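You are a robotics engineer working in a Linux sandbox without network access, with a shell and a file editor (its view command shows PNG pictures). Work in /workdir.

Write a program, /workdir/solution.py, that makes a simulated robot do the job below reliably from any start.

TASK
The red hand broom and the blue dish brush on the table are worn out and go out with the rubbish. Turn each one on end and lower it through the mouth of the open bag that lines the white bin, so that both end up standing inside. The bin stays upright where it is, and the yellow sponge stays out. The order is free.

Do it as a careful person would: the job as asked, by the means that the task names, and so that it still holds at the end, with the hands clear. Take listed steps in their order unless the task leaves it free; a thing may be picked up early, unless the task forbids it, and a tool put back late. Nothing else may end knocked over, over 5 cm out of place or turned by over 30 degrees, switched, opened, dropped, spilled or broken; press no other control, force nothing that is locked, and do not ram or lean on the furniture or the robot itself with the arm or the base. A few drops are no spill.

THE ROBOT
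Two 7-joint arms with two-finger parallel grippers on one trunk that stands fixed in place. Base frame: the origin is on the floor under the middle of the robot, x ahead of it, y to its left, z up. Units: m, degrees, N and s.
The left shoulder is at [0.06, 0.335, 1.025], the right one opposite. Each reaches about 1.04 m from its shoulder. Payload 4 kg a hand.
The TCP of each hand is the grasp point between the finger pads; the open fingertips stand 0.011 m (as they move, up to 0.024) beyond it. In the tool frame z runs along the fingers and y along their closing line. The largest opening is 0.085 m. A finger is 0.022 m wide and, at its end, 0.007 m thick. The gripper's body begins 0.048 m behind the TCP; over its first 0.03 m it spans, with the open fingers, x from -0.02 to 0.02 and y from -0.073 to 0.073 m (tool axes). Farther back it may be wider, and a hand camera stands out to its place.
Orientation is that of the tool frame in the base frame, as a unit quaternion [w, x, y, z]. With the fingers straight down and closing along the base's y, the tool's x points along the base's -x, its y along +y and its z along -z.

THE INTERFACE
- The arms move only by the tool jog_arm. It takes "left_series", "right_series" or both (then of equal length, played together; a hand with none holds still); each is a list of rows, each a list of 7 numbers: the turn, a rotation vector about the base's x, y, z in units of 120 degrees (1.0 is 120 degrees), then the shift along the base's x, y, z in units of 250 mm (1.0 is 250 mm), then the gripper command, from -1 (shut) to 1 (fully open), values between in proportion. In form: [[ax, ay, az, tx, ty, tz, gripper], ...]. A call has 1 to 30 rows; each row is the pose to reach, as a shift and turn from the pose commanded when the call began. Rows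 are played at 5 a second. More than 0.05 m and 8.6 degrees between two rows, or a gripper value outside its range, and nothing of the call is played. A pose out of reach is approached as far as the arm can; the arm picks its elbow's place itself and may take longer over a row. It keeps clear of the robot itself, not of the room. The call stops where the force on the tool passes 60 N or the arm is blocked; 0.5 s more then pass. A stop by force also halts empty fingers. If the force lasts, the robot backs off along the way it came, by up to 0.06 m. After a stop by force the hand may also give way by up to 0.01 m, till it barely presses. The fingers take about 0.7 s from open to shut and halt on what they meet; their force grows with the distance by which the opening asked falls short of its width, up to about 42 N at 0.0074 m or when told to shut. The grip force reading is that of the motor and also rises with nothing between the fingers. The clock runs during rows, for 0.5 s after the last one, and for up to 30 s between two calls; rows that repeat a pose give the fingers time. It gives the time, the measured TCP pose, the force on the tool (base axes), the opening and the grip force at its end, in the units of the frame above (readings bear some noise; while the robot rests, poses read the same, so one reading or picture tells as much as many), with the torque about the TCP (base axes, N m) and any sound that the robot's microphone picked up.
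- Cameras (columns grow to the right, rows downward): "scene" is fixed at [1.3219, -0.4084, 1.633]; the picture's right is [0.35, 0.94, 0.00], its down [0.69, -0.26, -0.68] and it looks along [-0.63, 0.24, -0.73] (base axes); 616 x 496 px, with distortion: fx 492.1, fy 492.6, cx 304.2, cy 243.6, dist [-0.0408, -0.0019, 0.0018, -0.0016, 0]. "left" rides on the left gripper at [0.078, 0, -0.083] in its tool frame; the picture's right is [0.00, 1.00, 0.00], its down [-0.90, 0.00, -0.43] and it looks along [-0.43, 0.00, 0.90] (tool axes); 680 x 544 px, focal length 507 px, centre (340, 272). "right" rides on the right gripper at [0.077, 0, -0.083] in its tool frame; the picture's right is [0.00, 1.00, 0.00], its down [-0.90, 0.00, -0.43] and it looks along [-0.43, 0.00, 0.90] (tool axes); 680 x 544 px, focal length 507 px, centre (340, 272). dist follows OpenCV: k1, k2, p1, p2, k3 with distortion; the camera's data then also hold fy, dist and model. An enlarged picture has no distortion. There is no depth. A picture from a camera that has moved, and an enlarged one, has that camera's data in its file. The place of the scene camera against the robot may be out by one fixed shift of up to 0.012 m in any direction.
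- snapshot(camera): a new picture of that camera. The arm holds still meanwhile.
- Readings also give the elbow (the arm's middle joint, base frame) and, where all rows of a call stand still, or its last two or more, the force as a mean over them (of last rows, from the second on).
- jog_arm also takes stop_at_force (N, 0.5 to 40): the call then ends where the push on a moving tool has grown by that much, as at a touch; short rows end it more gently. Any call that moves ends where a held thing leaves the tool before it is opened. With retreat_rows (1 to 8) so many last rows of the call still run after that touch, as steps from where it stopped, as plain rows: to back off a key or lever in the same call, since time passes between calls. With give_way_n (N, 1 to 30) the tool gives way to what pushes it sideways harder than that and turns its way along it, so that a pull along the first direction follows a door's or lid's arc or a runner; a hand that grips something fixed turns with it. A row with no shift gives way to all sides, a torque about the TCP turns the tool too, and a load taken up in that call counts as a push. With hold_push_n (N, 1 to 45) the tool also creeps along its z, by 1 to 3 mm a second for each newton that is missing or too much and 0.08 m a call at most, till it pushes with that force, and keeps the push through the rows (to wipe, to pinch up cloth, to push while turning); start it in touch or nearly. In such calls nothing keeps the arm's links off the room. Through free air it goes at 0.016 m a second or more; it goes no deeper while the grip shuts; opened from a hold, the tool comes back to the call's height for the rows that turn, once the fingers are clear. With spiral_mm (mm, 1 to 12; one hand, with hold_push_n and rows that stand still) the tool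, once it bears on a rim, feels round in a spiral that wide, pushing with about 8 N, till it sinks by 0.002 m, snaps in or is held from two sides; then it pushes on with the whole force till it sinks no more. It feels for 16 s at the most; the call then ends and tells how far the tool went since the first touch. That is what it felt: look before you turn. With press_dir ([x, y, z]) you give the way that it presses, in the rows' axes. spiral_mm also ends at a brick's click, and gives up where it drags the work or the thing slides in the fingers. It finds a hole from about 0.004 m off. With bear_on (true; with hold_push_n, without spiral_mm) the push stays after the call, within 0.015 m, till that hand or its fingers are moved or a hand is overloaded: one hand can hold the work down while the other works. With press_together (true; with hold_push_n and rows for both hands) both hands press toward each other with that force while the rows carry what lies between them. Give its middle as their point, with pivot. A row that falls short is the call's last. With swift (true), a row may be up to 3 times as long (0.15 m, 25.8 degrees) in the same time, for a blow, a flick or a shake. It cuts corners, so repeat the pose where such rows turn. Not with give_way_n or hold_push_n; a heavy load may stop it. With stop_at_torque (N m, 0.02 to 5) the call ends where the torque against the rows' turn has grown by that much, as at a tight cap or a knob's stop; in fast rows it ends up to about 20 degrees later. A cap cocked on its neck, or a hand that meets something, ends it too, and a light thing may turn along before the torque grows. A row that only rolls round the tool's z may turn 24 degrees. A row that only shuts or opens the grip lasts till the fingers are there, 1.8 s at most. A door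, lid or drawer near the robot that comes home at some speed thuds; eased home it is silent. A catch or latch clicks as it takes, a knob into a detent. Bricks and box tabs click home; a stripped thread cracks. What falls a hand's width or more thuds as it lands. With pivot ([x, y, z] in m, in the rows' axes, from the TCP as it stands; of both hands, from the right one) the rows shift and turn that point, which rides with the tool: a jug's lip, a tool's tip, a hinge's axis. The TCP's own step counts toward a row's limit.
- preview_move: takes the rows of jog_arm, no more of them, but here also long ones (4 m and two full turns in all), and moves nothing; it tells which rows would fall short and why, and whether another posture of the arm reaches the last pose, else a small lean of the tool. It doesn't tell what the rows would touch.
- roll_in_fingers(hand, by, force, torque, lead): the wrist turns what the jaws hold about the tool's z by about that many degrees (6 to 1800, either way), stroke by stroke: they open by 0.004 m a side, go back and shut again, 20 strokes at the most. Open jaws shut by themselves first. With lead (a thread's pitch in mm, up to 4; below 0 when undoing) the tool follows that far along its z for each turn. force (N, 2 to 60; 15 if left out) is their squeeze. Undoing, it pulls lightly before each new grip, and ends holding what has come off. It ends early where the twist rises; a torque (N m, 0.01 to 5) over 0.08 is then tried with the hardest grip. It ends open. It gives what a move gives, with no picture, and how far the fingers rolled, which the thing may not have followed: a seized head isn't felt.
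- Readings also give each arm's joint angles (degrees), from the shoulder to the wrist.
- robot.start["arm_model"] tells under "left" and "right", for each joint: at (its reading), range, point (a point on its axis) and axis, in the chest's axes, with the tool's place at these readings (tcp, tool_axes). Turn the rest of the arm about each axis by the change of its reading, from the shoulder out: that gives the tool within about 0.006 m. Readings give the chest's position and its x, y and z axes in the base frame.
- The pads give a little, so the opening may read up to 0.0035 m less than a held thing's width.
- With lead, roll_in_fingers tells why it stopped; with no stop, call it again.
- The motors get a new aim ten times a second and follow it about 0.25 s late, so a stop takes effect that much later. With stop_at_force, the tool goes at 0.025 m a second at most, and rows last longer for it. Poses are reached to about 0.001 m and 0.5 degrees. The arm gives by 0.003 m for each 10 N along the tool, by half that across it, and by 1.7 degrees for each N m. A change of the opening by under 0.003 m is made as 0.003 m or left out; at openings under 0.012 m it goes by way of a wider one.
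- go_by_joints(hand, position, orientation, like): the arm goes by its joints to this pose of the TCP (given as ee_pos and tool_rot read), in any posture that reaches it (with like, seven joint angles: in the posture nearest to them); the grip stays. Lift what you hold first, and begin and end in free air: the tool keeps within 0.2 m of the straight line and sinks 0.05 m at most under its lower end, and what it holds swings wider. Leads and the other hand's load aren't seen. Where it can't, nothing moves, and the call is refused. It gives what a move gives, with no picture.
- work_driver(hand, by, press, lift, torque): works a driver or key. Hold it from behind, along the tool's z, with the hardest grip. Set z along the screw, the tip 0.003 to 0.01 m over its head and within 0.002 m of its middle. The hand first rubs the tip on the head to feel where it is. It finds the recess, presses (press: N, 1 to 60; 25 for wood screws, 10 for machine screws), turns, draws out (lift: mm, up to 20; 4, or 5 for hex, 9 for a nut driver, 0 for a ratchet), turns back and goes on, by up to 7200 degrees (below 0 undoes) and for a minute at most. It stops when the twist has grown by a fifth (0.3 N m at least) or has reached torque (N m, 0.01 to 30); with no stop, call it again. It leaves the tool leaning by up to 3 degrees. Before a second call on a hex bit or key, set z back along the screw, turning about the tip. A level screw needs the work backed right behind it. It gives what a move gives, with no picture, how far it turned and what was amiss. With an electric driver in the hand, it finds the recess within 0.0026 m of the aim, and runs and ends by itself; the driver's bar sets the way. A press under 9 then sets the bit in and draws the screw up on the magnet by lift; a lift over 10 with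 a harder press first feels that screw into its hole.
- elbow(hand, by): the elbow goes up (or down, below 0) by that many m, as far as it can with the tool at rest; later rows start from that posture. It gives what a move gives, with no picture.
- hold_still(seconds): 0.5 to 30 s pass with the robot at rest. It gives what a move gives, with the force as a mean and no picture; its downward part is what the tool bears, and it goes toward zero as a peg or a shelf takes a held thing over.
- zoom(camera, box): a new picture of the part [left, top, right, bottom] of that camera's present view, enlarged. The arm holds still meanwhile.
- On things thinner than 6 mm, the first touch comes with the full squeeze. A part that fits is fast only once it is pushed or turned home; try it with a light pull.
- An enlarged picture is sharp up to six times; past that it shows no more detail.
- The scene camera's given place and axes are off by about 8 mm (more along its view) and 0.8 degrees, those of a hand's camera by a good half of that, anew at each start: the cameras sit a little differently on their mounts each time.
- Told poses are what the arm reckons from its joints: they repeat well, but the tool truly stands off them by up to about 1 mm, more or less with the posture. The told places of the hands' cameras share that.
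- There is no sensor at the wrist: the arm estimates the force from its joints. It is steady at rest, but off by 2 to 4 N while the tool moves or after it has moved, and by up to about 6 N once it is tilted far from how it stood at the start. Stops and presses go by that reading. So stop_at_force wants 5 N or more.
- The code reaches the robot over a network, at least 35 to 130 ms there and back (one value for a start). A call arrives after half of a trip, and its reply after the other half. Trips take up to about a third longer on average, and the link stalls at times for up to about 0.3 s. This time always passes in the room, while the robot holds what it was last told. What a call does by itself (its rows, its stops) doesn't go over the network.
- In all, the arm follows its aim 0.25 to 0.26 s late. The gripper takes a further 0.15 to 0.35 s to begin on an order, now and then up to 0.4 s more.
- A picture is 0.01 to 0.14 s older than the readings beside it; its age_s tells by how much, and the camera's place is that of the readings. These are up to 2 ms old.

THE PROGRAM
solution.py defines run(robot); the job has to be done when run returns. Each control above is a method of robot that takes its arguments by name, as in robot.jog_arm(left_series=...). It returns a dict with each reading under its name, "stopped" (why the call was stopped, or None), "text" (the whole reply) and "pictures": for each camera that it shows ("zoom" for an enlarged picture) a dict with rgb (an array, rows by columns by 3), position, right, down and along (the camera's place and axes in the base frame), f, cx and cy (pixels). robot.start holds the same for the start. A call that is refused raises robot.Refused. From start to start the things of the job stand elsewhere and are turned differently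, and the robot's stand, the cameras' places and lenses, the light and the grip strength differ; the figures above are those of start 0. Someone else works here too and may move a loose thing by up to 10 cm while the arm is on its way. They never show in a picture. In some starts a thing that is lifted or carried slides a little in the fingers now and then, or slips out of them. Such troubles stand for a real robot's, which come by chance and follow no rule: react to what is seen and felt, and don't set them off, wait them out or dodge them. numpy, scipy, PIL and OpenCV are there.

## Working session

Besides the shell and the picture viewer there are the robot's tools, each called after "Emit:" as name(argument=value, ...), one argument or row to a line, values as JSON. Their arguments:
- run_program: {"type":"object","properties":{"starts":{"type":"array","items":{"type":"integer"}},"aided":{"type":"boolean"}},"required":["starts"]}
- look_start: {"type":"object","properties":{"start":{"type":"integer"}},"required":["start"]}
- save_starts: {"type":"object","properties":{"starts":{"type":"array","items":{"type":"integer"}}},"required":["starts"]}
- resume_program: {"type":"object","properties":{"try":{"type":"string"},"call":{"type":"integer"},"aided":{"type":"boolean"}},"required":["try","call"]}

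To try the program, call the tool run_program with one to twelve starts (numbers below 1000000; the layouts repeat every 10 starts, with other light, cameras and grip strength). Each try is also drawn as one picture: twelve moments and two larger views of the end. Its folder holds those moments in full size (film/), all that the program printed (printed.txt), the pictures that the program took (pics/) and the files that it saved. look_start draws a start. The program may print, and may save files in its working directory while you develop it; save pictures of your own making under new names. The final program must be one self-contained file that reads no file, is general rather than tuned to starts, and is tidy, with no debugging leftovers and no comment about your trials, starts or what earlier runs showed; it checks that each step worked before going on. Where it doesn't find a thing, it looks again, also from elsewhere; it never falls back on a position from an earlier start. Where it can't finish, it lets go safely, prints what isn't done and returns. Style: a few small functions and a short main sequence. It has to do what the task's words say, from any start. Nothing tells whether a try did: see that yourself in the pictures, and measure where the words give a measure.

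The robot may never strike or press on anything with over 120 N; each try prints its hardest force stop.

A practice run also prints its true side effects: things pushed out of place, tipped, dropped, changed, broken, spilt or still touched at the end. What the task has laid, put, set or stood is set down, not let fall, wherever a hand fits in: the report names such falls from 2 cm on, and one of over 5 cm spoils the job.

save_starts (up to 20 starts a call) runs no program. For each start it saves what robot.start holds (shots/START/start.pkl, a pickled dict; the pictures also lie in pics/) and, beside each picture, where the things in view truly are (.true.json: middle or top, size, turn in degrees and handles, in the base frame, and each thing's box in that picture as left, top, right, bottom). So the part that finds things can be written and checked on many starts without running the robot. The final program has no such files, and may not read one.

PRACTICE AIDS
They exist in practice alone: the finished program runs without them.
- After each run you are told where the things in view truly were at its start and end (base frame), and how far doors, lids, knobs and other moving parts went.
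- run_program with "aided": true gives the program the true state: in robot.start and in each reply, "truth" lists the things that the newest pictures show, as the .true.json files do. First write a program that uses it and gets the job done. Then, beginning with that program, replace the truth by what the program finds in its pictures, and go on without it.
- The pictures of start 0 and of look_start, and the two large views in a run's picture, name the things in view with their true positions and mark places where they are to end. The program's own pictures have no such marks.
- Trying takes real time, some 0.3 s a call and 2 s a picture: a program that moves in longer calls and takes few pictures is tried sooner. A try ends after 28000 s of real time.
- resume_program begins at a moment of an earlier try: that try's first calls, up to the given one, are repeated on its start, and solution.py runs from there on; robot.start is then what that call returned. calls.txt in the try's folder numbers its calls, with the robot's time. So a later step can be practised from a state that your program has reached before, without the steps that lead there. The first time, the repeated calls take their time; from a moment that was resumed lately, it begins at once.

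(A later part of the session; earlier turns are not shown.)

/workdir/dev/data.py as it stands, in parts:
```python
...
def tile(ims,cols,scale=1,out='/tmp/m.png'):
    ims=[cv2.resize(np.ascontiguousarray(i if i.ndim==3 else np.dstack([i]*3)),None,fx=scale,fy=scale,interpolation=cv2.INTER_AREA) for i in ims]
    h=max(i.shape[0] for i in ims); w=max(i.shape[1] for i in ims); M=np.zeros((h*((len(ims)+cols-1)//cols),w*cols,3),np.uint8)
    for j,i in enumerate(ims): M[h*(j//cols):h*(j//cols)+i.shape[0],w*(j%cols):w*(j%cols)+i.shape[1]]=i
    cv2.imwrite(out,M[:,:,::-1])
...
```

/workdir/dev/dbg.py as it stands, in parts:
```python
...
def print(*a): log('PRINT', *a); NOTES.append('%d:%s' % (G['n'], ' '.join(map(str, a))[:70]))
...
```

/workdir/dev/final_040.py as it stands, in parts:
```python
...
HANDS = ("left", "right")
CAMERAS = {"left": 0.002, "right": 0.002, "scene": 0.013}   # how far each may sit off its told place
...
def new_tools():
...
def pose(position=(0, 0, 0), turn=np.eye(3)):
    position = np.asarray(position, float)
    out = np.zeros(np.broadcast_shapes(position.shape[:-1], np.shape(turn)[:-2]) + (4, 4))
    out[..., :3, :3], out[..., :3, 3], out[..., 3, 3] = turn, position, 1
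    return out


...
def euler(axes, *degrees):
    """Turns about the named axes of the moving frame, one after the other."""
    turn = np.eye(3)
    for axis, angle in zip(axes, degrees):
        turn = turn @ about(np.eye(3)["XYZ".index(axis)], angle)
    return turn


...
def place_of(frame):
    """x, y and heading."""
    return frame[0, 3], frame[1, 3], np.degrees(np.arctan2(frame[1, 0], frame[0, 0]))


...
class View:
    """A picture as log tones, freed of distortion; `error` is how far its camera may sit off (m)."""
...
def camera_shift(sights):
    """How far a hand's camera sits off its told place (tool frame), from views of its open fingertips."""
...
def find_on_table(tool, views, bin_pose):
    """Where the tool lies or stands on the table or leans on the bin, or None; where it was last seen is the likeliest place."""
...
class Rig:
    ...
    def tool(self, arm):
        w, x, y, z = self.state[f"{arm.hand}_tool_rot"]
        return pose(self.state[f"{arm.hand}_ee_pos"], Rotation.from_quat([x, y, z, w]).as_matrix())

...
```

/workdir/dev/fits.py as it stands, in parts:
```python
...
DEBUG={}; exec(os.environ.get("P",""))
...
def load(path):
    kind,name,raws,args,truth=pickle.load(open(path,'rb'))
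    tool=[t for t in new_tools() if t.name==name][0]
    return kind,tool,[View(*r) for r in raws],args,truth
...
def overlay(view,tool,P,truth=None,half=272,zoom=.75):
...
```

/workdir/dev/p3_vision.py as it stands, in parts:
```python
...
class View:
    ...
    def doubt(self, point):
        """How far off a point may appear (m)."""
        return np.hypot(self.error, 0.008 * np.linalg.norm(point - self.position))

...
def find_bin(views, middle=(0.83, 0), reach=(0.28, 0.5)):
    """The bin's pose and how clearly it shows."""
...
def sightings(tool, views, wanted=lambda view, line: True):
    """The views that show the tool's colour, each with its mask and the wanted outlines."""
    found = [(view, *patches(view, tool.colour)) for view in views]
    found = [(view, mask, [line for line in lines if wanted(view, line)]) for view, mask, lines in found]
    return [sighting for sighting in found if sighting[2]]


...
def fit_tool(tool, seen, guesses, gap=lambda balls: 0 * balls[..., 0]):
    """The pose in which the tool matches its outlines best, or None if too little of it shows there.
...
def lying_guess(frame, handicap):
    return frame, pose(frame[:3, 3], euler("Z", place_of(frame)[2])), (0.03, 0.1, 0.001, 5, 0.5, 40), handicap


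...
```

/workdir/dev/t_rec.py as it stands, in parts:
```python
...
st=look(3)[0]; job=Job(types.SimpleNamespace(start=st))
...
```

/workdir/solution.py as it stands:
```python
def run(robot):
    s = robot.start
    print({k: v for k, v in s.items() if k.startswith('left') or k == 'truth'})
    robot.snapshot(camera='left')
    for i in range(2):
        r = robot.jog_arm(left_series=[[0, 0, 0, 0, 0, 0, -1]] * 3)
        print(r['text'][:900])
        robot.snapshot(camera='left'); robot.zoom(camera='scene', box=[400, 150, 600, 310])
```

Emit:
resume_program(
  try="040_start51",
  call=535,
  aided=true,
)

```text
start 51: the program ran to its end; ended at 927 s after 7 calls; force stops 0; side effects: none; picture: runs/041_start51/film.png
truly, at the start (base frame, m): hand brush middle [0.715, 0.399, 0.789], turned 18.0 degrees; dish brush middle [0.772, -0.419, 0.77], turned -2.0 degrees; rubbish bin middle [0.825, 0.0, 0.93], turned 90.0 degrees
truly, at the end (base frame, m): hand brush middle [0.814, 0.423, 0.768], turned 101.0 degrees; dish brush middle [0.864, 0.092, 0.864], turned -162.0 degrees; rubbish bin middle [0.825, 0.001, 0.93], turned 90.0 degrees
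ce': [0.5, 0.6, 1.0], 'left_torque': [-0.09, 0.12, 0.21], 'left_grip_width': 0.066, 'left_gripper_force': 0.0, 'left_joint angles': [-1.8, 61.9, 2.9, 47.7, -1.5, 58.9, 85.0], 'left_elbow': [0.431, 0.3471, 1.223], "left joints allow a turn about the tool's z of": [100.0, -280.0], 'truth': [{'name': 'hand brush', 'centre': [0.814, 0.423, 0.768], 'size': [0.284, 0.036, 0.078], 'yaw': 101.0, 'tilt': 90, 'foot_top_z': [0.75, 0.786], 'handles': [[0.806, 0.335, 0.768]]}, {'name': 'dish brush', 'centre': [0.864, 0.092, 0.864], 'size': [0.25, 0.05, 0.039], 'yaw': -162.0, 'tilt': 113, 'foot_top_z': [0.74, 0.989], 'handles': [[0.886, 0.102, 0.925]]}, {'name': 'rubbish bin', 'centre': [0.825, 0.001, 0.93], 'size': [0.27, 0.2, 0.36], 'yaw': 90.0, 'tilt': 0, 'foot_top_z': [0.75, 1.11]}]}
time_s: 925.6
left_ee_pos: [0.7885, 0.3715, 0.815]
left_tool_rot: [-0.078, 0.754, -0.649, 0.065]
left_wrist_force: [0.5, 0.8, 0.8]
left_mean force: [0.52, 0.75, 0.92]
left_torque: [-0.11, 0.11, 0.21]
left_grip_width: 0.0
left_gripper_force: 21.7
left_joint angles: [-1.8, 61.8, 2.9, 47.7, -1.5, 58.9, 85.0]
left_elbow: [0.431, 0.3471, 1.223]
right_ee_pos: [0.4803, -0.36, 1.3605]
right_tool_rot: [-0.048, 0.893, 0.096, 0.436]
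right_wrist_force: [-1.6, 0.0, 0.4]
right_mean force: [-1.56, 0.03, 0.48]
right_torque: [-0.18, 0.05, 0.02]
right_grip_width: 0.0849
right_gripper_force: 0.0
right_joint angles: [-0.1, -13.9, 15.4, 81.6, -20.9, 65.6, 29.5]
right_elbow: [-0.04, -0.3348, 1.4341]
left joints allow a turn about the tool's z of: [100.0, -280.0]
chest position: [-0.0001, -0.0001, 1.0247]
chest axes: [[1.0, 0.0, 0.0], [0.0, 1.0, 0.0], [0.0, 0.0, 1.0]]
time_s: 927.0
left_ee_pos: [0.7885, 0.3716, 0.815]
left_tool_rot: [-0.078, 0.754, -0.649, 0.065]
left_wrist_force: [0.6, 0.7, 0.9]
left_mean force: [0.52, 0.73, 0.93]
left_torque: [-0.11, 0.13, 0.21]
left_grip_width: 0.0
left_gripper_force: 21.8
left_joint angles: [-1.8, 61.8, 2.9, 47.7, -1.5, 58.9, 85.0]
left_elbow: [0.431, 0.3471, 1.223]
right_ee_pos: [0.4803, -0.36, 1.3605]
right_tool_rot: [-0.048, 0.893, 0.096, 0.436]
right_wrist_force: [-1.6, 0.1, 0.6]
right_mean force: [-1.57, 0.04, 0.49]
right_torque: [-0.2, 0.06, 0.01]
right_grip_width: 0.0849
right_gripper_force: 0.0
right_joint angles: [-0.1, -13.9, 15.4, 81.6, -20.9, 65.6, 29.5]
right_elbow: [-0.04, -0.3348, 1.4341]
left joints allow a turn about the tool's z of: [100.0, -280.0]
chest position: [-0.0001, -0.0001, 1.0247]
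chest axes: [[1.0, 0.0, 0.0], [0.0, 1.0, 0.0], [0.0, 0.0, 1.0]]
```

```bash
cd /workdir; cp dev/final_040.py solution.py; cd dev; export OMP_NUM_THREADS=1 OPENBLAS_NUM_THREADS=1; ls ../runs/040_start51/pics | head -12 | tr '\n' ' '; cat > runpics.py <<'E'
from t_rec import *
import json
def pic(p):
    d=json.load(open(p+'.json')); d['rgb']=cv2.imread(p+'.png')[:,:,::-1]; return d
def campose(d): return pose(d['position'],np.array([d['right'],d['down'],d['along']]).T)
def hand_of(d,h):
    w,x,y,z=st[h+'_tool_rot']; T=pose(st[h+'_ee_pos'],Rotation.from_quat([x,y,z,w]).as_matrix())
    return campose(d)@np.linalg.inv(campose(st['pictures'][h]))@T
class Run:
    def __init__(s,name):
        s.r='/workdir/runs/%s/pics/'%name; s.shift={}
        s.files=sorted((os.path.basename(f)[:-4] for f in glob.glob(s.r+'*.png')),key=lambda f:int(f.split('_')[0]))
        for h in HANDS:
            P=[pic(s.r+f) for f in s.files if f.endswith(h)][:2]; s.shift[h]=camera_shift([(View(p,0),hand_of(p,h)) for p in P])
    def look(s,n):
        V=[]
        for k,(c,e) in enumerate(CAMERAS.items()):
            p=pic(s.r+'%03d_%s'%(n+k,c)); V.append(View(p,e,hand_of(p,c)[:3,:3]@s.shift[c] if c in HANDS else 0))
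        return V
def ranking(n=5):
    for k in np.argsort(DEBUG['score'])[:n]:
        P=DEBUG['frames'][k]; print('   ',k,P[:3,3],'yaw %.0f'%place_of(P)[2],P[2,:3].round(2),'score %.1f cost %.1f'%(DEBUG['score'][k],DEBUG['cost'][k]),DEBUG['p'][k][:6].round(1))
import os,glob
E
cat > t_51.py <<'E'
from runpics import *
R=Run('040_start51'); print(R.shift); B=pose([.825,0,0],euler('Z',90)); tool=new_tools()[1]
for n in (791,797):
    tool.pose=find_on_table(tool,R.look(n),B); print(n); ranking()
E
python3 t_51.py
```

```text
000_left.json 000_left.png 000_right.json 000_right.png 000_scene.json 000_scene.png 008_left.json 008_left.png 016_right.json 016_right.png 017_left.json 017_left.png {'left': array([0.   , 0.005, 0.007]), 'right': array([0.005, 0.001, 0.   ])}
791
    1 [0.776 0.414 0.789] yaw 98 [ 0.   -0.01  1.  ] score -5.4 cost 9.6 [ 0.1  0.   0.  -0.1 -0.1  0. ]
    22 [0.776 0.416 0.789] yaw 98 [ 0.   -0.01  1.  ] score -5.3 cost 9.7 [-0.   0.   0.  -0.1 -0.1 -0. ]
    21 [0.776 0.416 0.789] yaw 98 [ 0.   -0.01  1.  ] score -5.3 cost 9.7 [-0.   0.  -0.  -0.1 -0.  -0. ]
    8 [0.808 0.429 0.768] yaw 100 [ 0.   -1.   -0.01] score -5.1 cost 8.9 [ 0.1 -0.1  0.1 -0.1 -0.1  0.1]
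    9 [0.808 0.428 0.768] yaw 100 [ 0.   -1.   -0.01] score -5.1 cost 8.9 [ 0.1 -0.1  0.1 -0.1 -0.1  0.1]
797
    0 [0.783 0.417 0.789] yaw 98 [ 0.   -0.01  1.  ] score -8.2 cost 8.6 [ 0.1 -0.1  0.   0.  -0.   0. ]
    9 [0.813 0.429 0.768] yaw 101 [ 0. -1. -0.] score -5.6 cost 8.4 [ 0.  -0.2  0.1 -0.  -0.1  0.1]
    23 [0.782 0.419 0.789] yaw 98 [0. 0. 1.] score -5.6 cost 8.7 [ 0.  -0.1  0.   0.  -0.  -0. ]
    10 [0.813 0.429 0.768] yaw 101 [ 0. -1. -0.] score -5.6 cost 8.4 [-0.2 -0.2  0.1 -0.  -0.1  0.1]
    22 [0.783 0.417 0.789] yaw 98 [ 0. -0.  1.] score -5.1 cost 8.6 [-0.  -0.1  0.  -0.  -0.  -0. ]
```

```bash
cd /workdir/dev; export OMP_NUM_THREADS=1 OPENBLAS_NUM_THREADS=1; sed -n '/^def overlay/,/^if __name__/p' fits.py | head -n -1 >> runpics.py; cat > t_51.py <<'E'
from runpics import *
R=Run('040_start51'); B=pose([.825,0,0],euler('Z',90)); tool=new_tools()[1]; ims=[]
tool.pose=find_on_table(tool,R.look(791),B); V=R.look(797); find_on_table(tool,V,B)
for k in (0,9): ims+=[overlay(v,tool,DEBUG['frames'][k]) for v in V]; print(DEBUG['p'][k][6:].round(1))
tile(ims,3)
for vs in (V[:1],V[2:]): tool.pose=None; find_on_table(tool,vs,B); ranking(7); print()
E
python3 t_51.py
```

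```text
[-0.  -0.  -0.   0.1  0.  -0. ]
[-0.7  0.  -0.1  1.6 -0.1 -0.8]
    12 [0.794 0.428 0.781] yaw 98 [-0.05  0.   -1.  ] score -7.6 cost 3.2 [ 0.   0.   0.  -0.  -0.   0.1]
    9 [0.815 0.429 0.768] yaw 100 [ 0.   -1.   -0.02] score -7.5 cost 1.5 [-0.3 -0.2  0.  -0.2 -0.   0.1]
    8 [0.816 0.428 0.768] yaw 100 [ 0.   -1.   -0.02] score -7.5 cost 1.4 [-0.  -0.2  0.  -0.2 -0.   0.1]
    13 [0.794 0.43  0.781] yaw 98 [-0.05  0.   -1.  ] score -7.2 cost 3.4 [-0.4  0.   0.  -0.  -0.   0.1]
    15 [0.803 0.422 0.781] yaw -82 [-0.05  0.01 -1.  ] score -6.0 cost 4.8 [ 0.   0.   0.  -0.1  0.   0. ]
    7 [0.816 0.426 0.768] yaw -87 [-0.    1.    0.01] score -6.0 cost 5.8 [-0.   0.2  0.  -0.1  0.  -0.1]
    6 [0.816 0.43  0.768] yaw -87 [-0.    1.    0.01] score -5.8 cost 5.8 [ 0.1  0.2  0.  -0.1  0.  -0.1]

    10 [0.763 0.445 0.768] yaw 101 [ 0.   -1.    0.01] score -10.0 cost 3.2 [ 0.2 -0.1 -0.   0.1 -0.   0.1]
    11 [0.762 0.448 0.768] yaw 102 [-0.   -1.    0.01] score -10.0 cost 3.3 [-0.  -0.1 -0.   0.1  0.   0.1]
    4 [0.772 0.445 0.768] yaw -85 [0. 1. 0.] score -9.7 cost 3.5 [ 0.1  0.2 -0.  -0.  -0.  -0.1]
    5 [0.775 0.441 0.768] yaw -85 [-0.  1.  0.] score -9.6 cost 3.6 [-0.1  0.2  0.  -0.   0.  -0.1]
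    7 [0.728 0.444 0.768] yaw 95 [ 0.  1. -0.] score -8.7 cost 4.1 [ 0.   0.2 -0.   0.  -0.  -0.1]
    15 [0.738 0.451 0.781] yaw 101 [-0.05  0.   -1.  ] score -8.6 cost 3.7 [-0.   0.1 -0.  -0.  -0.   0. ]
    14 [0.743 0.445 0.781] yaw 101 [-0.05  0.   -1.  ] score -8.6 cost 3.7 [ 0.1  0.1  0.  -0.  -0.   0. ]
```

View /tmp/m.png

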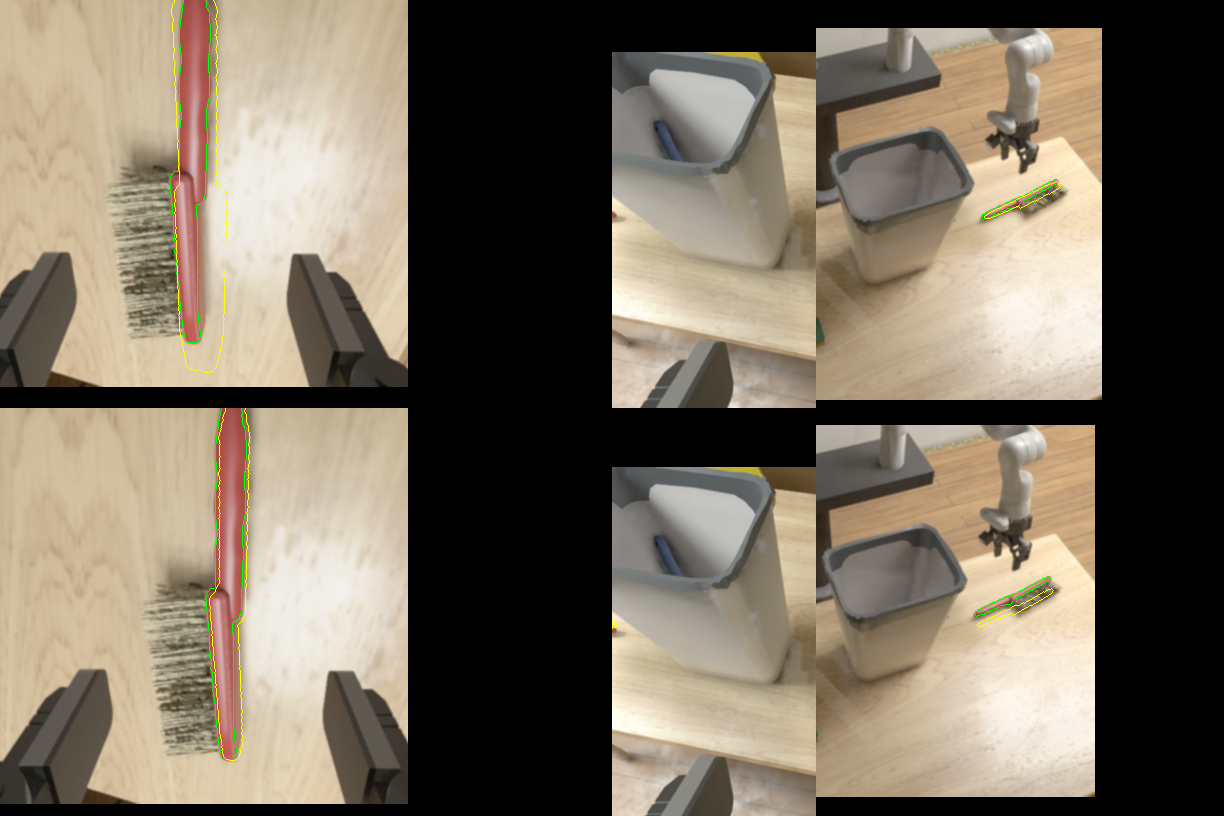

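```bash
cd /workdir/dev; export OMP_NUM_THREADS=1 OPENBLAS_NUM_THREADS=1; cat > t_sc.py <<'E'
from runpics import *
def one(d):
    s=int(d.split('start')[1]); f=sorted(glob.glob(d+'/pics/*_scene.png'),key=lambda f:int(os.path.basename(f).split('_')[0]))[1]; p=pic(f[:-4]); L=LAY[s%10]
    v=View(p,.013); B,c=find_bin([v],L[0][:2],(.08,.08)); e=[B[:2,3]-L[0][:2]]
    for tool,(x,y,yaw),z in zip(new_tools(),L[:0:-1],(.77,.789)):
        P=pose([x,y,z],euler('Z',yaw)); F=fit_tool(tool,sightings(tool,[View(p,.0)]),[lying_guess(P,0)]); 
        e.append(np.full(2,np.nan) if F is None else (F[:3,3]-P[:3,3]-DEBUG['p'][0][6:]*View(p,0).doubt(P[:3,3]))[:2])
    return s,c,1000*np.array(e)
if __name__=='__main__':
    D={d.split('start')[1]:d for d in sorted(glob.glob('/workdir/runs/0[234]*')) if len(glob.glob(d+'/pics/*_scene.png'))>6 and d[14:17] in('023','028','029','037','039','040')}
    R=Pool(2).map(one,D.values())
    for s,c,e in R: print(s,round(c,1),e.round().astype(int).tolist())
    E=np.array([r[2] for r in R]); t=E[:,1:]
    for k in (0,1,1.3,1.6): print(k,np.sqrt(np.nanmean((t-k*E[:,:1])**2,(0,1))),np.nanmedian(abs(t-k*E[:,:1]),(0,1)))
E
python3 t_sc.py 2>&1 | grep -v Warn
```

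```text
  for s,c,e in R: print(s,round(c,1),e.round().astype(int).tolist())
0 4.2 [[28, -6], [17, 1], [10, -9]]
1 5.1 [[-2, -10], [-6, -4], [3, -10]]
13 4.6 [[-8, -9], [-5, 0], [-13, -11]]
2 5.9 [[-12, -7], [-17, -6], [-14, 0]]
4 5.3 [[3, 5], [7, 14], [1, 12]]
5 5.9 [[8, -1], [1, 0], [6, -6]]
6 5.3 [[-20, 5], [-20, 0], [-34, 22]]
7 5.5 [[5, -3], [-1, -5], [-1, -3]]
8 5.6 [[-12, 9], [-11, 9], [-20, 13]]
9 5.5 [[-3, -9], [-7, -3], [-8, -2]]
17 5.6 [[-5, 2], [-9, 9], [-11, 8]]
12 4.5 [[-21, -8], [-19, -11], [-27, 1]]
27 5.4 [[14, -3], [9, -1], [12, -5]]
50 5.3 [[13, 5], [21, 6], [21, 9]]
51 5.4 [[-27, 4], [-30, 5], [-38, 16]]
52 5.5 [[8, -8], [6, -4], [4, -1]]
53 3.4 [[-11, 12], [-12, 1], [-10, 0]]
54 4.3 [[15, 26], [-9223372036854775808, -9223372036854775808], [13, 17]]
55 5.9 [[13, 21], [8, 27], [17, 10]]
56 5.1 [[6, -8], [5, -8], [4, -8]]
57 4.0 [[-48, -45], [-21, -20], [-16, -13]]
58 3.9 [[-34, -32], [-33, -10], [-26, -2]]
59 5.1 [[-14, 17], [-2, 6], [7, 16]]
0 [15.916  9.962] [10.952  6.246]
1 [ 9.235 10.259] [4.434 5.62 ]
1.3 [12.731 13.912] [4.694 6.155]
1.6 [17.25  17.938] [7.067 7.321]
```

```bash
cd /workdir/dev; export OMP_NUM_THREADS=1 OPENBLAS_NUM_THREADS=1; cat slips.py; python3 slips.py '03[679]*' | cut -c1-200 | head -90
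```

```text
import glob,re,sys
for f in sorted(glob.glob('/workdir/runs/'+sys.argv[1]+'/log.txt')):
    L=open(f).read().split('\n')
    for i,l in enumerate(L):
        if 'held thing left' in l and 'stopped: jog' in l:
            m=re.search(r'row (\d+).*\[\(\[([^\]]*)\]',l)
            prev=[x for x in L[:i] if ' hand alpha' in x]
            nxt=[x for x in L[i:] if re.search(r' (table|inbin) ',x)][:2]
            def sh(x):
                x=re.sub(r'cost.*\|','',x); return x[14:125]
            print(f[14:-8],l[:11],'row',m.groups() if m else l[40:60],'|',prev[-1][20:48] if prev else '','|',sh(nxt[0]) if nxt else '')
036_start0 [ 24  54.1] row ('5', '0.6241, -0.017, 1.0949') |  | table hand broom [1.044 0.664 0.789] yaw -127 tilt   1 lean 90  err [581 567 759] true yaw -95 tilt 177 !!ERR
036_start0 [ 56 113.1] row ('7', '0.6178, -0.4857, 1.0566') |  | table dish brush [ 0.684 -0.486  0.767] yaw  -45 tilt 100 lean 86  err [13  5  5] true yaw -45 tilt 142
036_start0 [ 74 136.9] row ('4', '0.5974, -0.4228, 0.8952') |  |  table dish brush [ 0.677 -0.483  0.764] yaw  -44 tilt 149 lean 84  err [ 5 -1  1] true yaw -43 tilt 138
036_start0 [ 94 163.2] row ('4', '0.6826, -0.4942, 0.8443') | alpha 90 tcp [16.  9. -7.] - |  table dish brush [ 0.651 -0.493  0.764] yaw  -44 tilt 149 lean 84  err [2 3 2] true yaw -46 tilt 142
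036_start0 [149 259.0] row ('5', '0.5787, -0.4237, 0.9246') | alpha -48 tcp [-96.  -6. -20 |  table dish brush [ 0.687 -0.462  0.764] yaw  -42 tilt 149 lean 84  err [ 32 -27   1] true yaw -33 tilt 138
036_start0 [176 290.4] row ('4', '0.5754, -0.371, 0.9012') | alpha -48 tcp [-96.  -7. -20 |  table dish brush [ 0.642 -0.448  0.767] yaw  -39 tilt 100 lean 86  err [ 6 -2  1] true yaw -40 tilt 100
036_start0 [238 368.7] row ('7', '0.5586, -0.3877, 1.0283') | alpha -48 tcp [-96. -13. -11 |  table dish brush [ 0.631 -0.452  0.766] yaw  -54 tilt  99 lean 86  err [ 51 -42   4] true yaw -43 tilt 135
036_start0 [259 392.3] row ('6', '0.5106, -0.3307, 0.9706') | alpha -48 tcp [-96. -13. -11 |  table dish brush NONE cover 1.00 truth [0.453, -0.749, 0.012]
036_start13 [118 162.7] row ('6', '0.6308, 0.4662, 0.9757') | alpha -48 tcp [-107.    0.   |  table hand broom [0.708 0.419 0.781] yaw  -31 tilt 176 lean 87  err [ 3 -5  1] true yaw -33 tilt 177
036_start13 [180 240.4] row ('4', '0.6132, 0.4848, 0.9069') | alpha -48 tcp [-107.    1.   |  table hand broom [0.708 0.441 0.781] yaw  -24 tilt 175 lean 87  err [1 7 1] true yaw -28 tilt 177
036_start13 [263 342.5] row ('4', '0.611, 0.4908, 0.9001') | alpha -48 tcp [-107.    1.   |  table hand broom [0.711 0.453 0.781] yaw  -25 tilt 173 lean 87  err [0 6 1] true yaw -25 tilt 177
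036_start13 [303 391.0] row ('4', '0.6125, 0.4953, 0.8913') | alpha -48 tcp [-107.    2.   |  table hand broom [0.713 0.465 0.781] yaw  -19 tilt 172 lean 87  err [ 0 11  1] true yaw -22 tilt 177
036_start13 [387 494.7] row ('4', '0.6131, 0.501, 0.9101') | alpha -48 tcp [-107.    2.   |  table hand broom [0.711 0.479 0.781] yaw  -13 tilt 170 lean 87  err [-1 11  1] true yaw -18 tilt 177
036_start13 [426 542.6] row ('5', '0.6093, 0.5029, 0.947') | alpha -48 tcp [-107.    3.   |  table hand broom [0.702 0.477 0.781] yaw  -20 tilt 169 lean 87  err [-3  4  1] true yaw -16 tilt 177
036_start13 [465 593.3] row ('6', '0.5929, 0.5088, 0.9685') | alpha -48 tcp [-107.    3.   |  table hand broom [0.687 0.482 0.781] yaw  -11 tilt 169 lean 87  err [ 4 -4  1] true yaw -13 tilt 177
036_start13 [616 780.8] row ('4', '0.5548, 0.5195, 0.8955') | alpha -48 tcp [-107.    4.   |  table hand broom [0.664 0.514 0.781] yaw   -7 tilt 165 lean 87  err [-5 10  1] true yaw -7 tilt 177
036_start13 [641 819.2] row ('5', '0.6289, -0.3542, 0.934') | alpha -48 tcp [-107.    4.   |  table dish brush [ 0.716 -0.352  0.77 ] yaw   -6 tilt   0 lean 90  err [-4  3  0] true yaw -7 tilt 4
036_start13 [731 943.6] row ('5', '0.5901, -0.3384, 0.9363') | alpha -48 tcp [-97.   0.   5 |  table dish brush [ 0.678 -0.347  0.77 ] yaw  -10 tilt   0 lean 90  err [-4  2  1] true yaw -10 tilt 1
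036_start8 [ 29  57.8] row ('6', '0.6288, 0.4405, 0.9066') |  | table hand broom [0.718 0.402 0.768] yaw  -28 tilt  89 lean 90  err [-7  4  0] true yaw -28 tilt 90
036_start8 [ 54  91.0] row ('6', '0.6452, 0.4706, 0.8783') | lpha -54 tcp [-106.   -0.    | table dish brush [ 0.753 -0.204  0.77 ] yaw -164 tilt   0 lean 90  err [1 5 0] true yaw -164 tilt 0
036_start8 [179 283.2] row ('3', '0.5469, 0.4873, 0.8905') | alpha -48 tcp [-107.    1.   |  table hand broom [0.655 0.483 0.781] yaw   -3 tilt 176 lean 87  err [-15   7   1] true yaw -5 tilt 177
036_start8 [267 399.0] row ('4', '0.513, 0.4907, 0.8848') | alpha -48 tcp [-107.    1.   |  table hand broom [0.618 0.499 0.781] yaw    3 tilt 173 lean 87  err [-7  7  2] true yaw 2 tilt 177
036_start8 [284 419.7] row ('5', '0.5115, 0.4927, 0.9205') | alpha -48 tcp [-107.    1.   |  table hand broom [0.61  0.504 0.781] yaw    5 tilt 172 lean 86  err [-2  7  2] true yaw 2 tilt 177
036_start8 [302 442.4] row ('4', '0.5002, 0.4939, 0.8987') | alpha -48 tcp [-107.    1.   |  table hand broom [0.607 0.51  0.781] yaw   -1 tilt 171 lean 86  err [-3  3  2] true yaw 1 tilt 177
036_start8 [320 465.6] row ('3', '0.4977, 0.5068, 0.8844') | alpha -48 tcp [-107.    1.   |  table hand broom [0.6   0.518 0.781] yaw    5 tilt 171 lean 86  err [-4  8  9] true yaw 2 tilt 180
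036_start8 [474 790.7] row ('9', '0.7437, -0.2888, 0.8792') | alpha -90 tcp [15.  0. 11.]  |  table dish brush [ 0.822 -0.2    0.764] yaw  -40 tilt 149 lean 84  err [-3 13  1] true yaw -39 tilt 138
036_start8 [624 1033.0 row ('9', '0.6501, -0.1782, 1.0943') |  alpha -48 tcp [-96.   7. -2 | 3 table dish brush [ 0.732 -0.124  0.764] yaw   -5 tilt 149 lean 84  err [-9 15  2] true yaw -16 tilt 142
036_start8 [663 1118.8 row ('5', '0.6398, -0.1142, 0.9523') |  alpha -48 tcp [-96.   7. -2 | 9 table dish brush [ 0.712 -0.12   0.764] yaw  -19 tilt 150 lean 84  err [-4  5  2] true yaw -14 tilt 165
037_start0 [ 91 178.4] row ('18', '0.776, 0.0207, 1.2017') | alpha -54 tcp [-106.   -0.   |  table hand broom [ 0.771 -0.022  0.768] yaw  115 tilt  90 lean 90  err [ 0 -1  0] true yaw 114 tilt 90
037_start0 [150 284.4] row ('3', '0.6645, 0.0446, 0.8328') | alpha -48 tcp [-106.    5.   |  table hand broom [0.715 0.144 0.768] yaw   57 tilt  91 lean 90  err [4 7 0] true yaw 56 tilt 90
037_start0 [183 354.1] row ('13', '0.7554, 0.0848, 1.0389') | alpha -48 tcp [-106.    8.   |  table hand broom [0.832 0.173 0.781] yaw   90 tilt 177 lean 87  err [1 2 1] true yaw 90 tilt 177
037_start0 [245 457.9] row ('5', '0.7133, 0.098, 0.8876') | alpha -48 tcp [-107.    0.   |  table hand broom [0.716 0.224 0.781] yaw   84 tilt 177 lean 87  err [4 3 1] true yaw 84 tilt 177
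037_start0 [304 558.9] row ('3', '0.6662, 0.1359, 0.8351') | alpha -48 tcp [-106.    1.   |  table hand broom [0.725 0.228 0.781] yaw   58 tilt 177 lean 87  err [4 4 1] true yaw 58 tilt 177
037_start0 [333 614.8] row ('3', '0.6652, 0.1346, 0.8353') | alpha -48 tcp [-107.    0.   |  table hand broom [0.723 0.226 0.781] yaw   58 tilt 177 lean 87  err [4 3 1] true yaw 58 tilt 177
037_start13 [ 32  62.2] row ('15', '0.7165, -0.1285, 0.9717') | lpha -48 tcp [-97.   0.   5. | table dish brush [ 0.77  -0.112  0.77 ] yaw  -68 tilt   0 lean 90  err [-2  3  0] true yaw -68 tilt 0
037_start13 [ 79 132.6] row ('3', '0.649, -0.1363, 0.8354') | alpha -48 tcp [-97.   2.  -1 |  table dish brush [ 0.742 -0.16   0.77 ] yaw  -14 tilt   0 lean 90  err [-4  2  0] true yaw -15 tilt 4
037_start13 [150 264.6] row ('9', '0.7803, 0.3957, 1.1942') | alpha -54 tcp [-106.   -0.   |  table hand broom [0.81  0.412 0.789] yaw -179 tilt   0 lean 90  err [  22   17 -101] true yaw 138 tilt 82 
037_start13 [227 429.7] row ('3', '0.564, 0.5806, 0.8347') | alpha -48 tcp [-107.    0.   |  table hand broom [0.642 0.518 0.781] yaw  -42 tilt 177 lean 87  err [-5  4  1] true yaw -37 tilt 177
037_start8 [ 71 125.6] row ('3', '0.6423, -0.2083, 0.8351') | alpha -48 tcp [-97.   0.  -6 |  table dish brush [ 0.721 -0.281  0.77 ] yaw  -45 tilt   0 lean 90  err [-1  6  0] true yaw -46 tilt 4
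037_start8 [ 94 169.1] row ('17', '0.7534, -0.2132, 1.1539') | alpha -48 tcp [-97.  -0.   5 |  table dish brush [ 0.859 -0.207  0.764] yaw  -85 tilt 150 lean 84  err [ 1 12  2] true yaw -87 tilt 142
037_start8 [122 228.5] row ('3', '0.8438, -0.1175, 0.8352') | alpha -135 tcp [-92.  -6. -2 |  table dish brush [ 0.794 -0.194  0.767] yaw -131 tilt 100 lean 86  err [1 7 1] true yaw -131 tilt 104
037_start8 [154 301.1] row ('16', '0.7483, -0.3075, 0.8277') | alpha -105 tcp [16. -9.  6.] |  table dish brush [ 0.743 -0.354  0.767] yaw  158 tilt 100 lean 86  err [0 3 0] true yaw 158 tilt 96
037_start8 [218 405.7] row ('3', '0.6231, -0.2851, 0.8343') | alpha -48 tcp [-96.  13. -11 |  table dish brush [ 0.694 -0.356  0.767] yaw  -42 tilt 101 lean 86  err [ 2 10  0] true yaw -42 tilt 100
037_start9 [ 28  53.4] row ('3', '0.5456, -0.462, 0.835') | lpha -48 tcp [-97.   0.   5. | table dish brush [ 0.628 -0.409  0.77 ] yaw   31 tilt   0 lean 90  err [-2 -2  0] true yaw 31 tilt 4
037_start9 [ 53 101.6] row ('17', '0.7353, -0.361, 0.9999') | lpha -48 tcp [-97.  -0.   5. |  table dish brush [ 0.617 -0.379  0.764] yaw   38 tilt 149 lean 84  err [-13  -7   1] true yaw 40 tilt 138
039_start12 [ 57 102.5] row ('3', '0.6356, -0.1561, 0.8348') | lpha -43 tcp [-97.   0.  -3. |  table dish brush [ 0.693 -0.243  0.77 ] yaw  -59 tilt   1 lean 90  err [2 5 0] true yaw -60 tilt 0
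039_start12 [ 81 154.9] row ('13', '0.7358, -0.0525, 1.3482') | alpha -43 tcp [-97.   0.   4 |  table dish brush NONE cover 0.03 truth [0.266, -0.03, 0.02]
039_start12 [172 333.7] row ('4', '0.7944, 0.3503, 1.2517') | alpha -54 tcp [-106.   -0.   |  table dish brush NONE cover 0.03
039_start12 [226 451.9] row ('18', '0.7117, 0.3592, 0.9099') | alpha -27 tcp [-96.  -0.   9 |  table dish brush NONE cover 0.03
039_start12 [286 547.4] row ('6', '0.6864, 0.3438, 0.8622') | alpha -43 tcp [-106.    2.   |  table dish brush NONE cover 0.03
039_start12 [315 601.1] row ('4', '0.7931, 0.4463, 0.8375') | alpha -105 tcp [-44.   9.  2 |  table dish brush NONE cover 0.03
039_start12 [344 654.6] row ('3', '0.6604, 0.3619, 0.8348') | alpha -43 tcp [-106.    5.   |  table dish brush NONE cover 0.03
```

```bash
cd /workdir; ls; ls dev; wc -l dev/p*.py solution.py; cat dev/build.sh
```

```text
__pycache__
dev
dev_bak_ctx
pics
runs
shots
solution.py
start0
a1.py
a1head.py
a2.py
a3.py
a4.py
base.py
build.sh
c1.py
c2.py
cam.py
data.py
dbg.py
e1.py
e2.py
feas.py
final_040.py
fits.py
mont.py
old1
old_p1.py
old_p2.py
p1_model.py
p2_plan.py
p3_vision.py
p4_rig.py
p5_job.py
rels.py
runpics.py
s_cal.py
s_drop.py
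s_rel.py
s_rel2.py
s_rel3.py
s_shape.py
s_shape2.py
shape.py
sim.py
sim2.py
slips.py
spy.py
t_51.py
t_all.py
t_ax.py
t_bin.py
t_cal.py
t_cal2.py
t_dead.py
t_eval.py
t_hand.py
t_ins.py
t_ins2.py
t_ins3.py
t_ins4.py
t_mc.py
t_plan.py
t_rec.py
t_route.py
t_sc.py
t_slide.py
t_stand.py
t_sw.py
t_tool.py
v_bare.py
v_mask.py
x_fall.py
x_lift.py
x_reach.py
x_stress.py
x_where.py
   221 dev/p1_model.py
   264 dev/p2_plan.py
   246 dev/p3_vision.py
    95 dev/p4_rig.py
   259 dev/p5_job.py
  1082 solution.py
  2167 total
#!/bin/bash
cd /workdir/dev
if [ "$1" = final ]; then cat p1_model.py p2_plan.py p3_vision.py p4_rig.py p5_job.py | grep -v 'DEBUG' > ../solution.py
else cat p1_model.py p2_plan.py p3_vision.py p4_rig.py p5_job.py dbg.py $@ > ../solution.py; fi
python3 -m py_compile ../solution.py && wc -l ../solution.py
```

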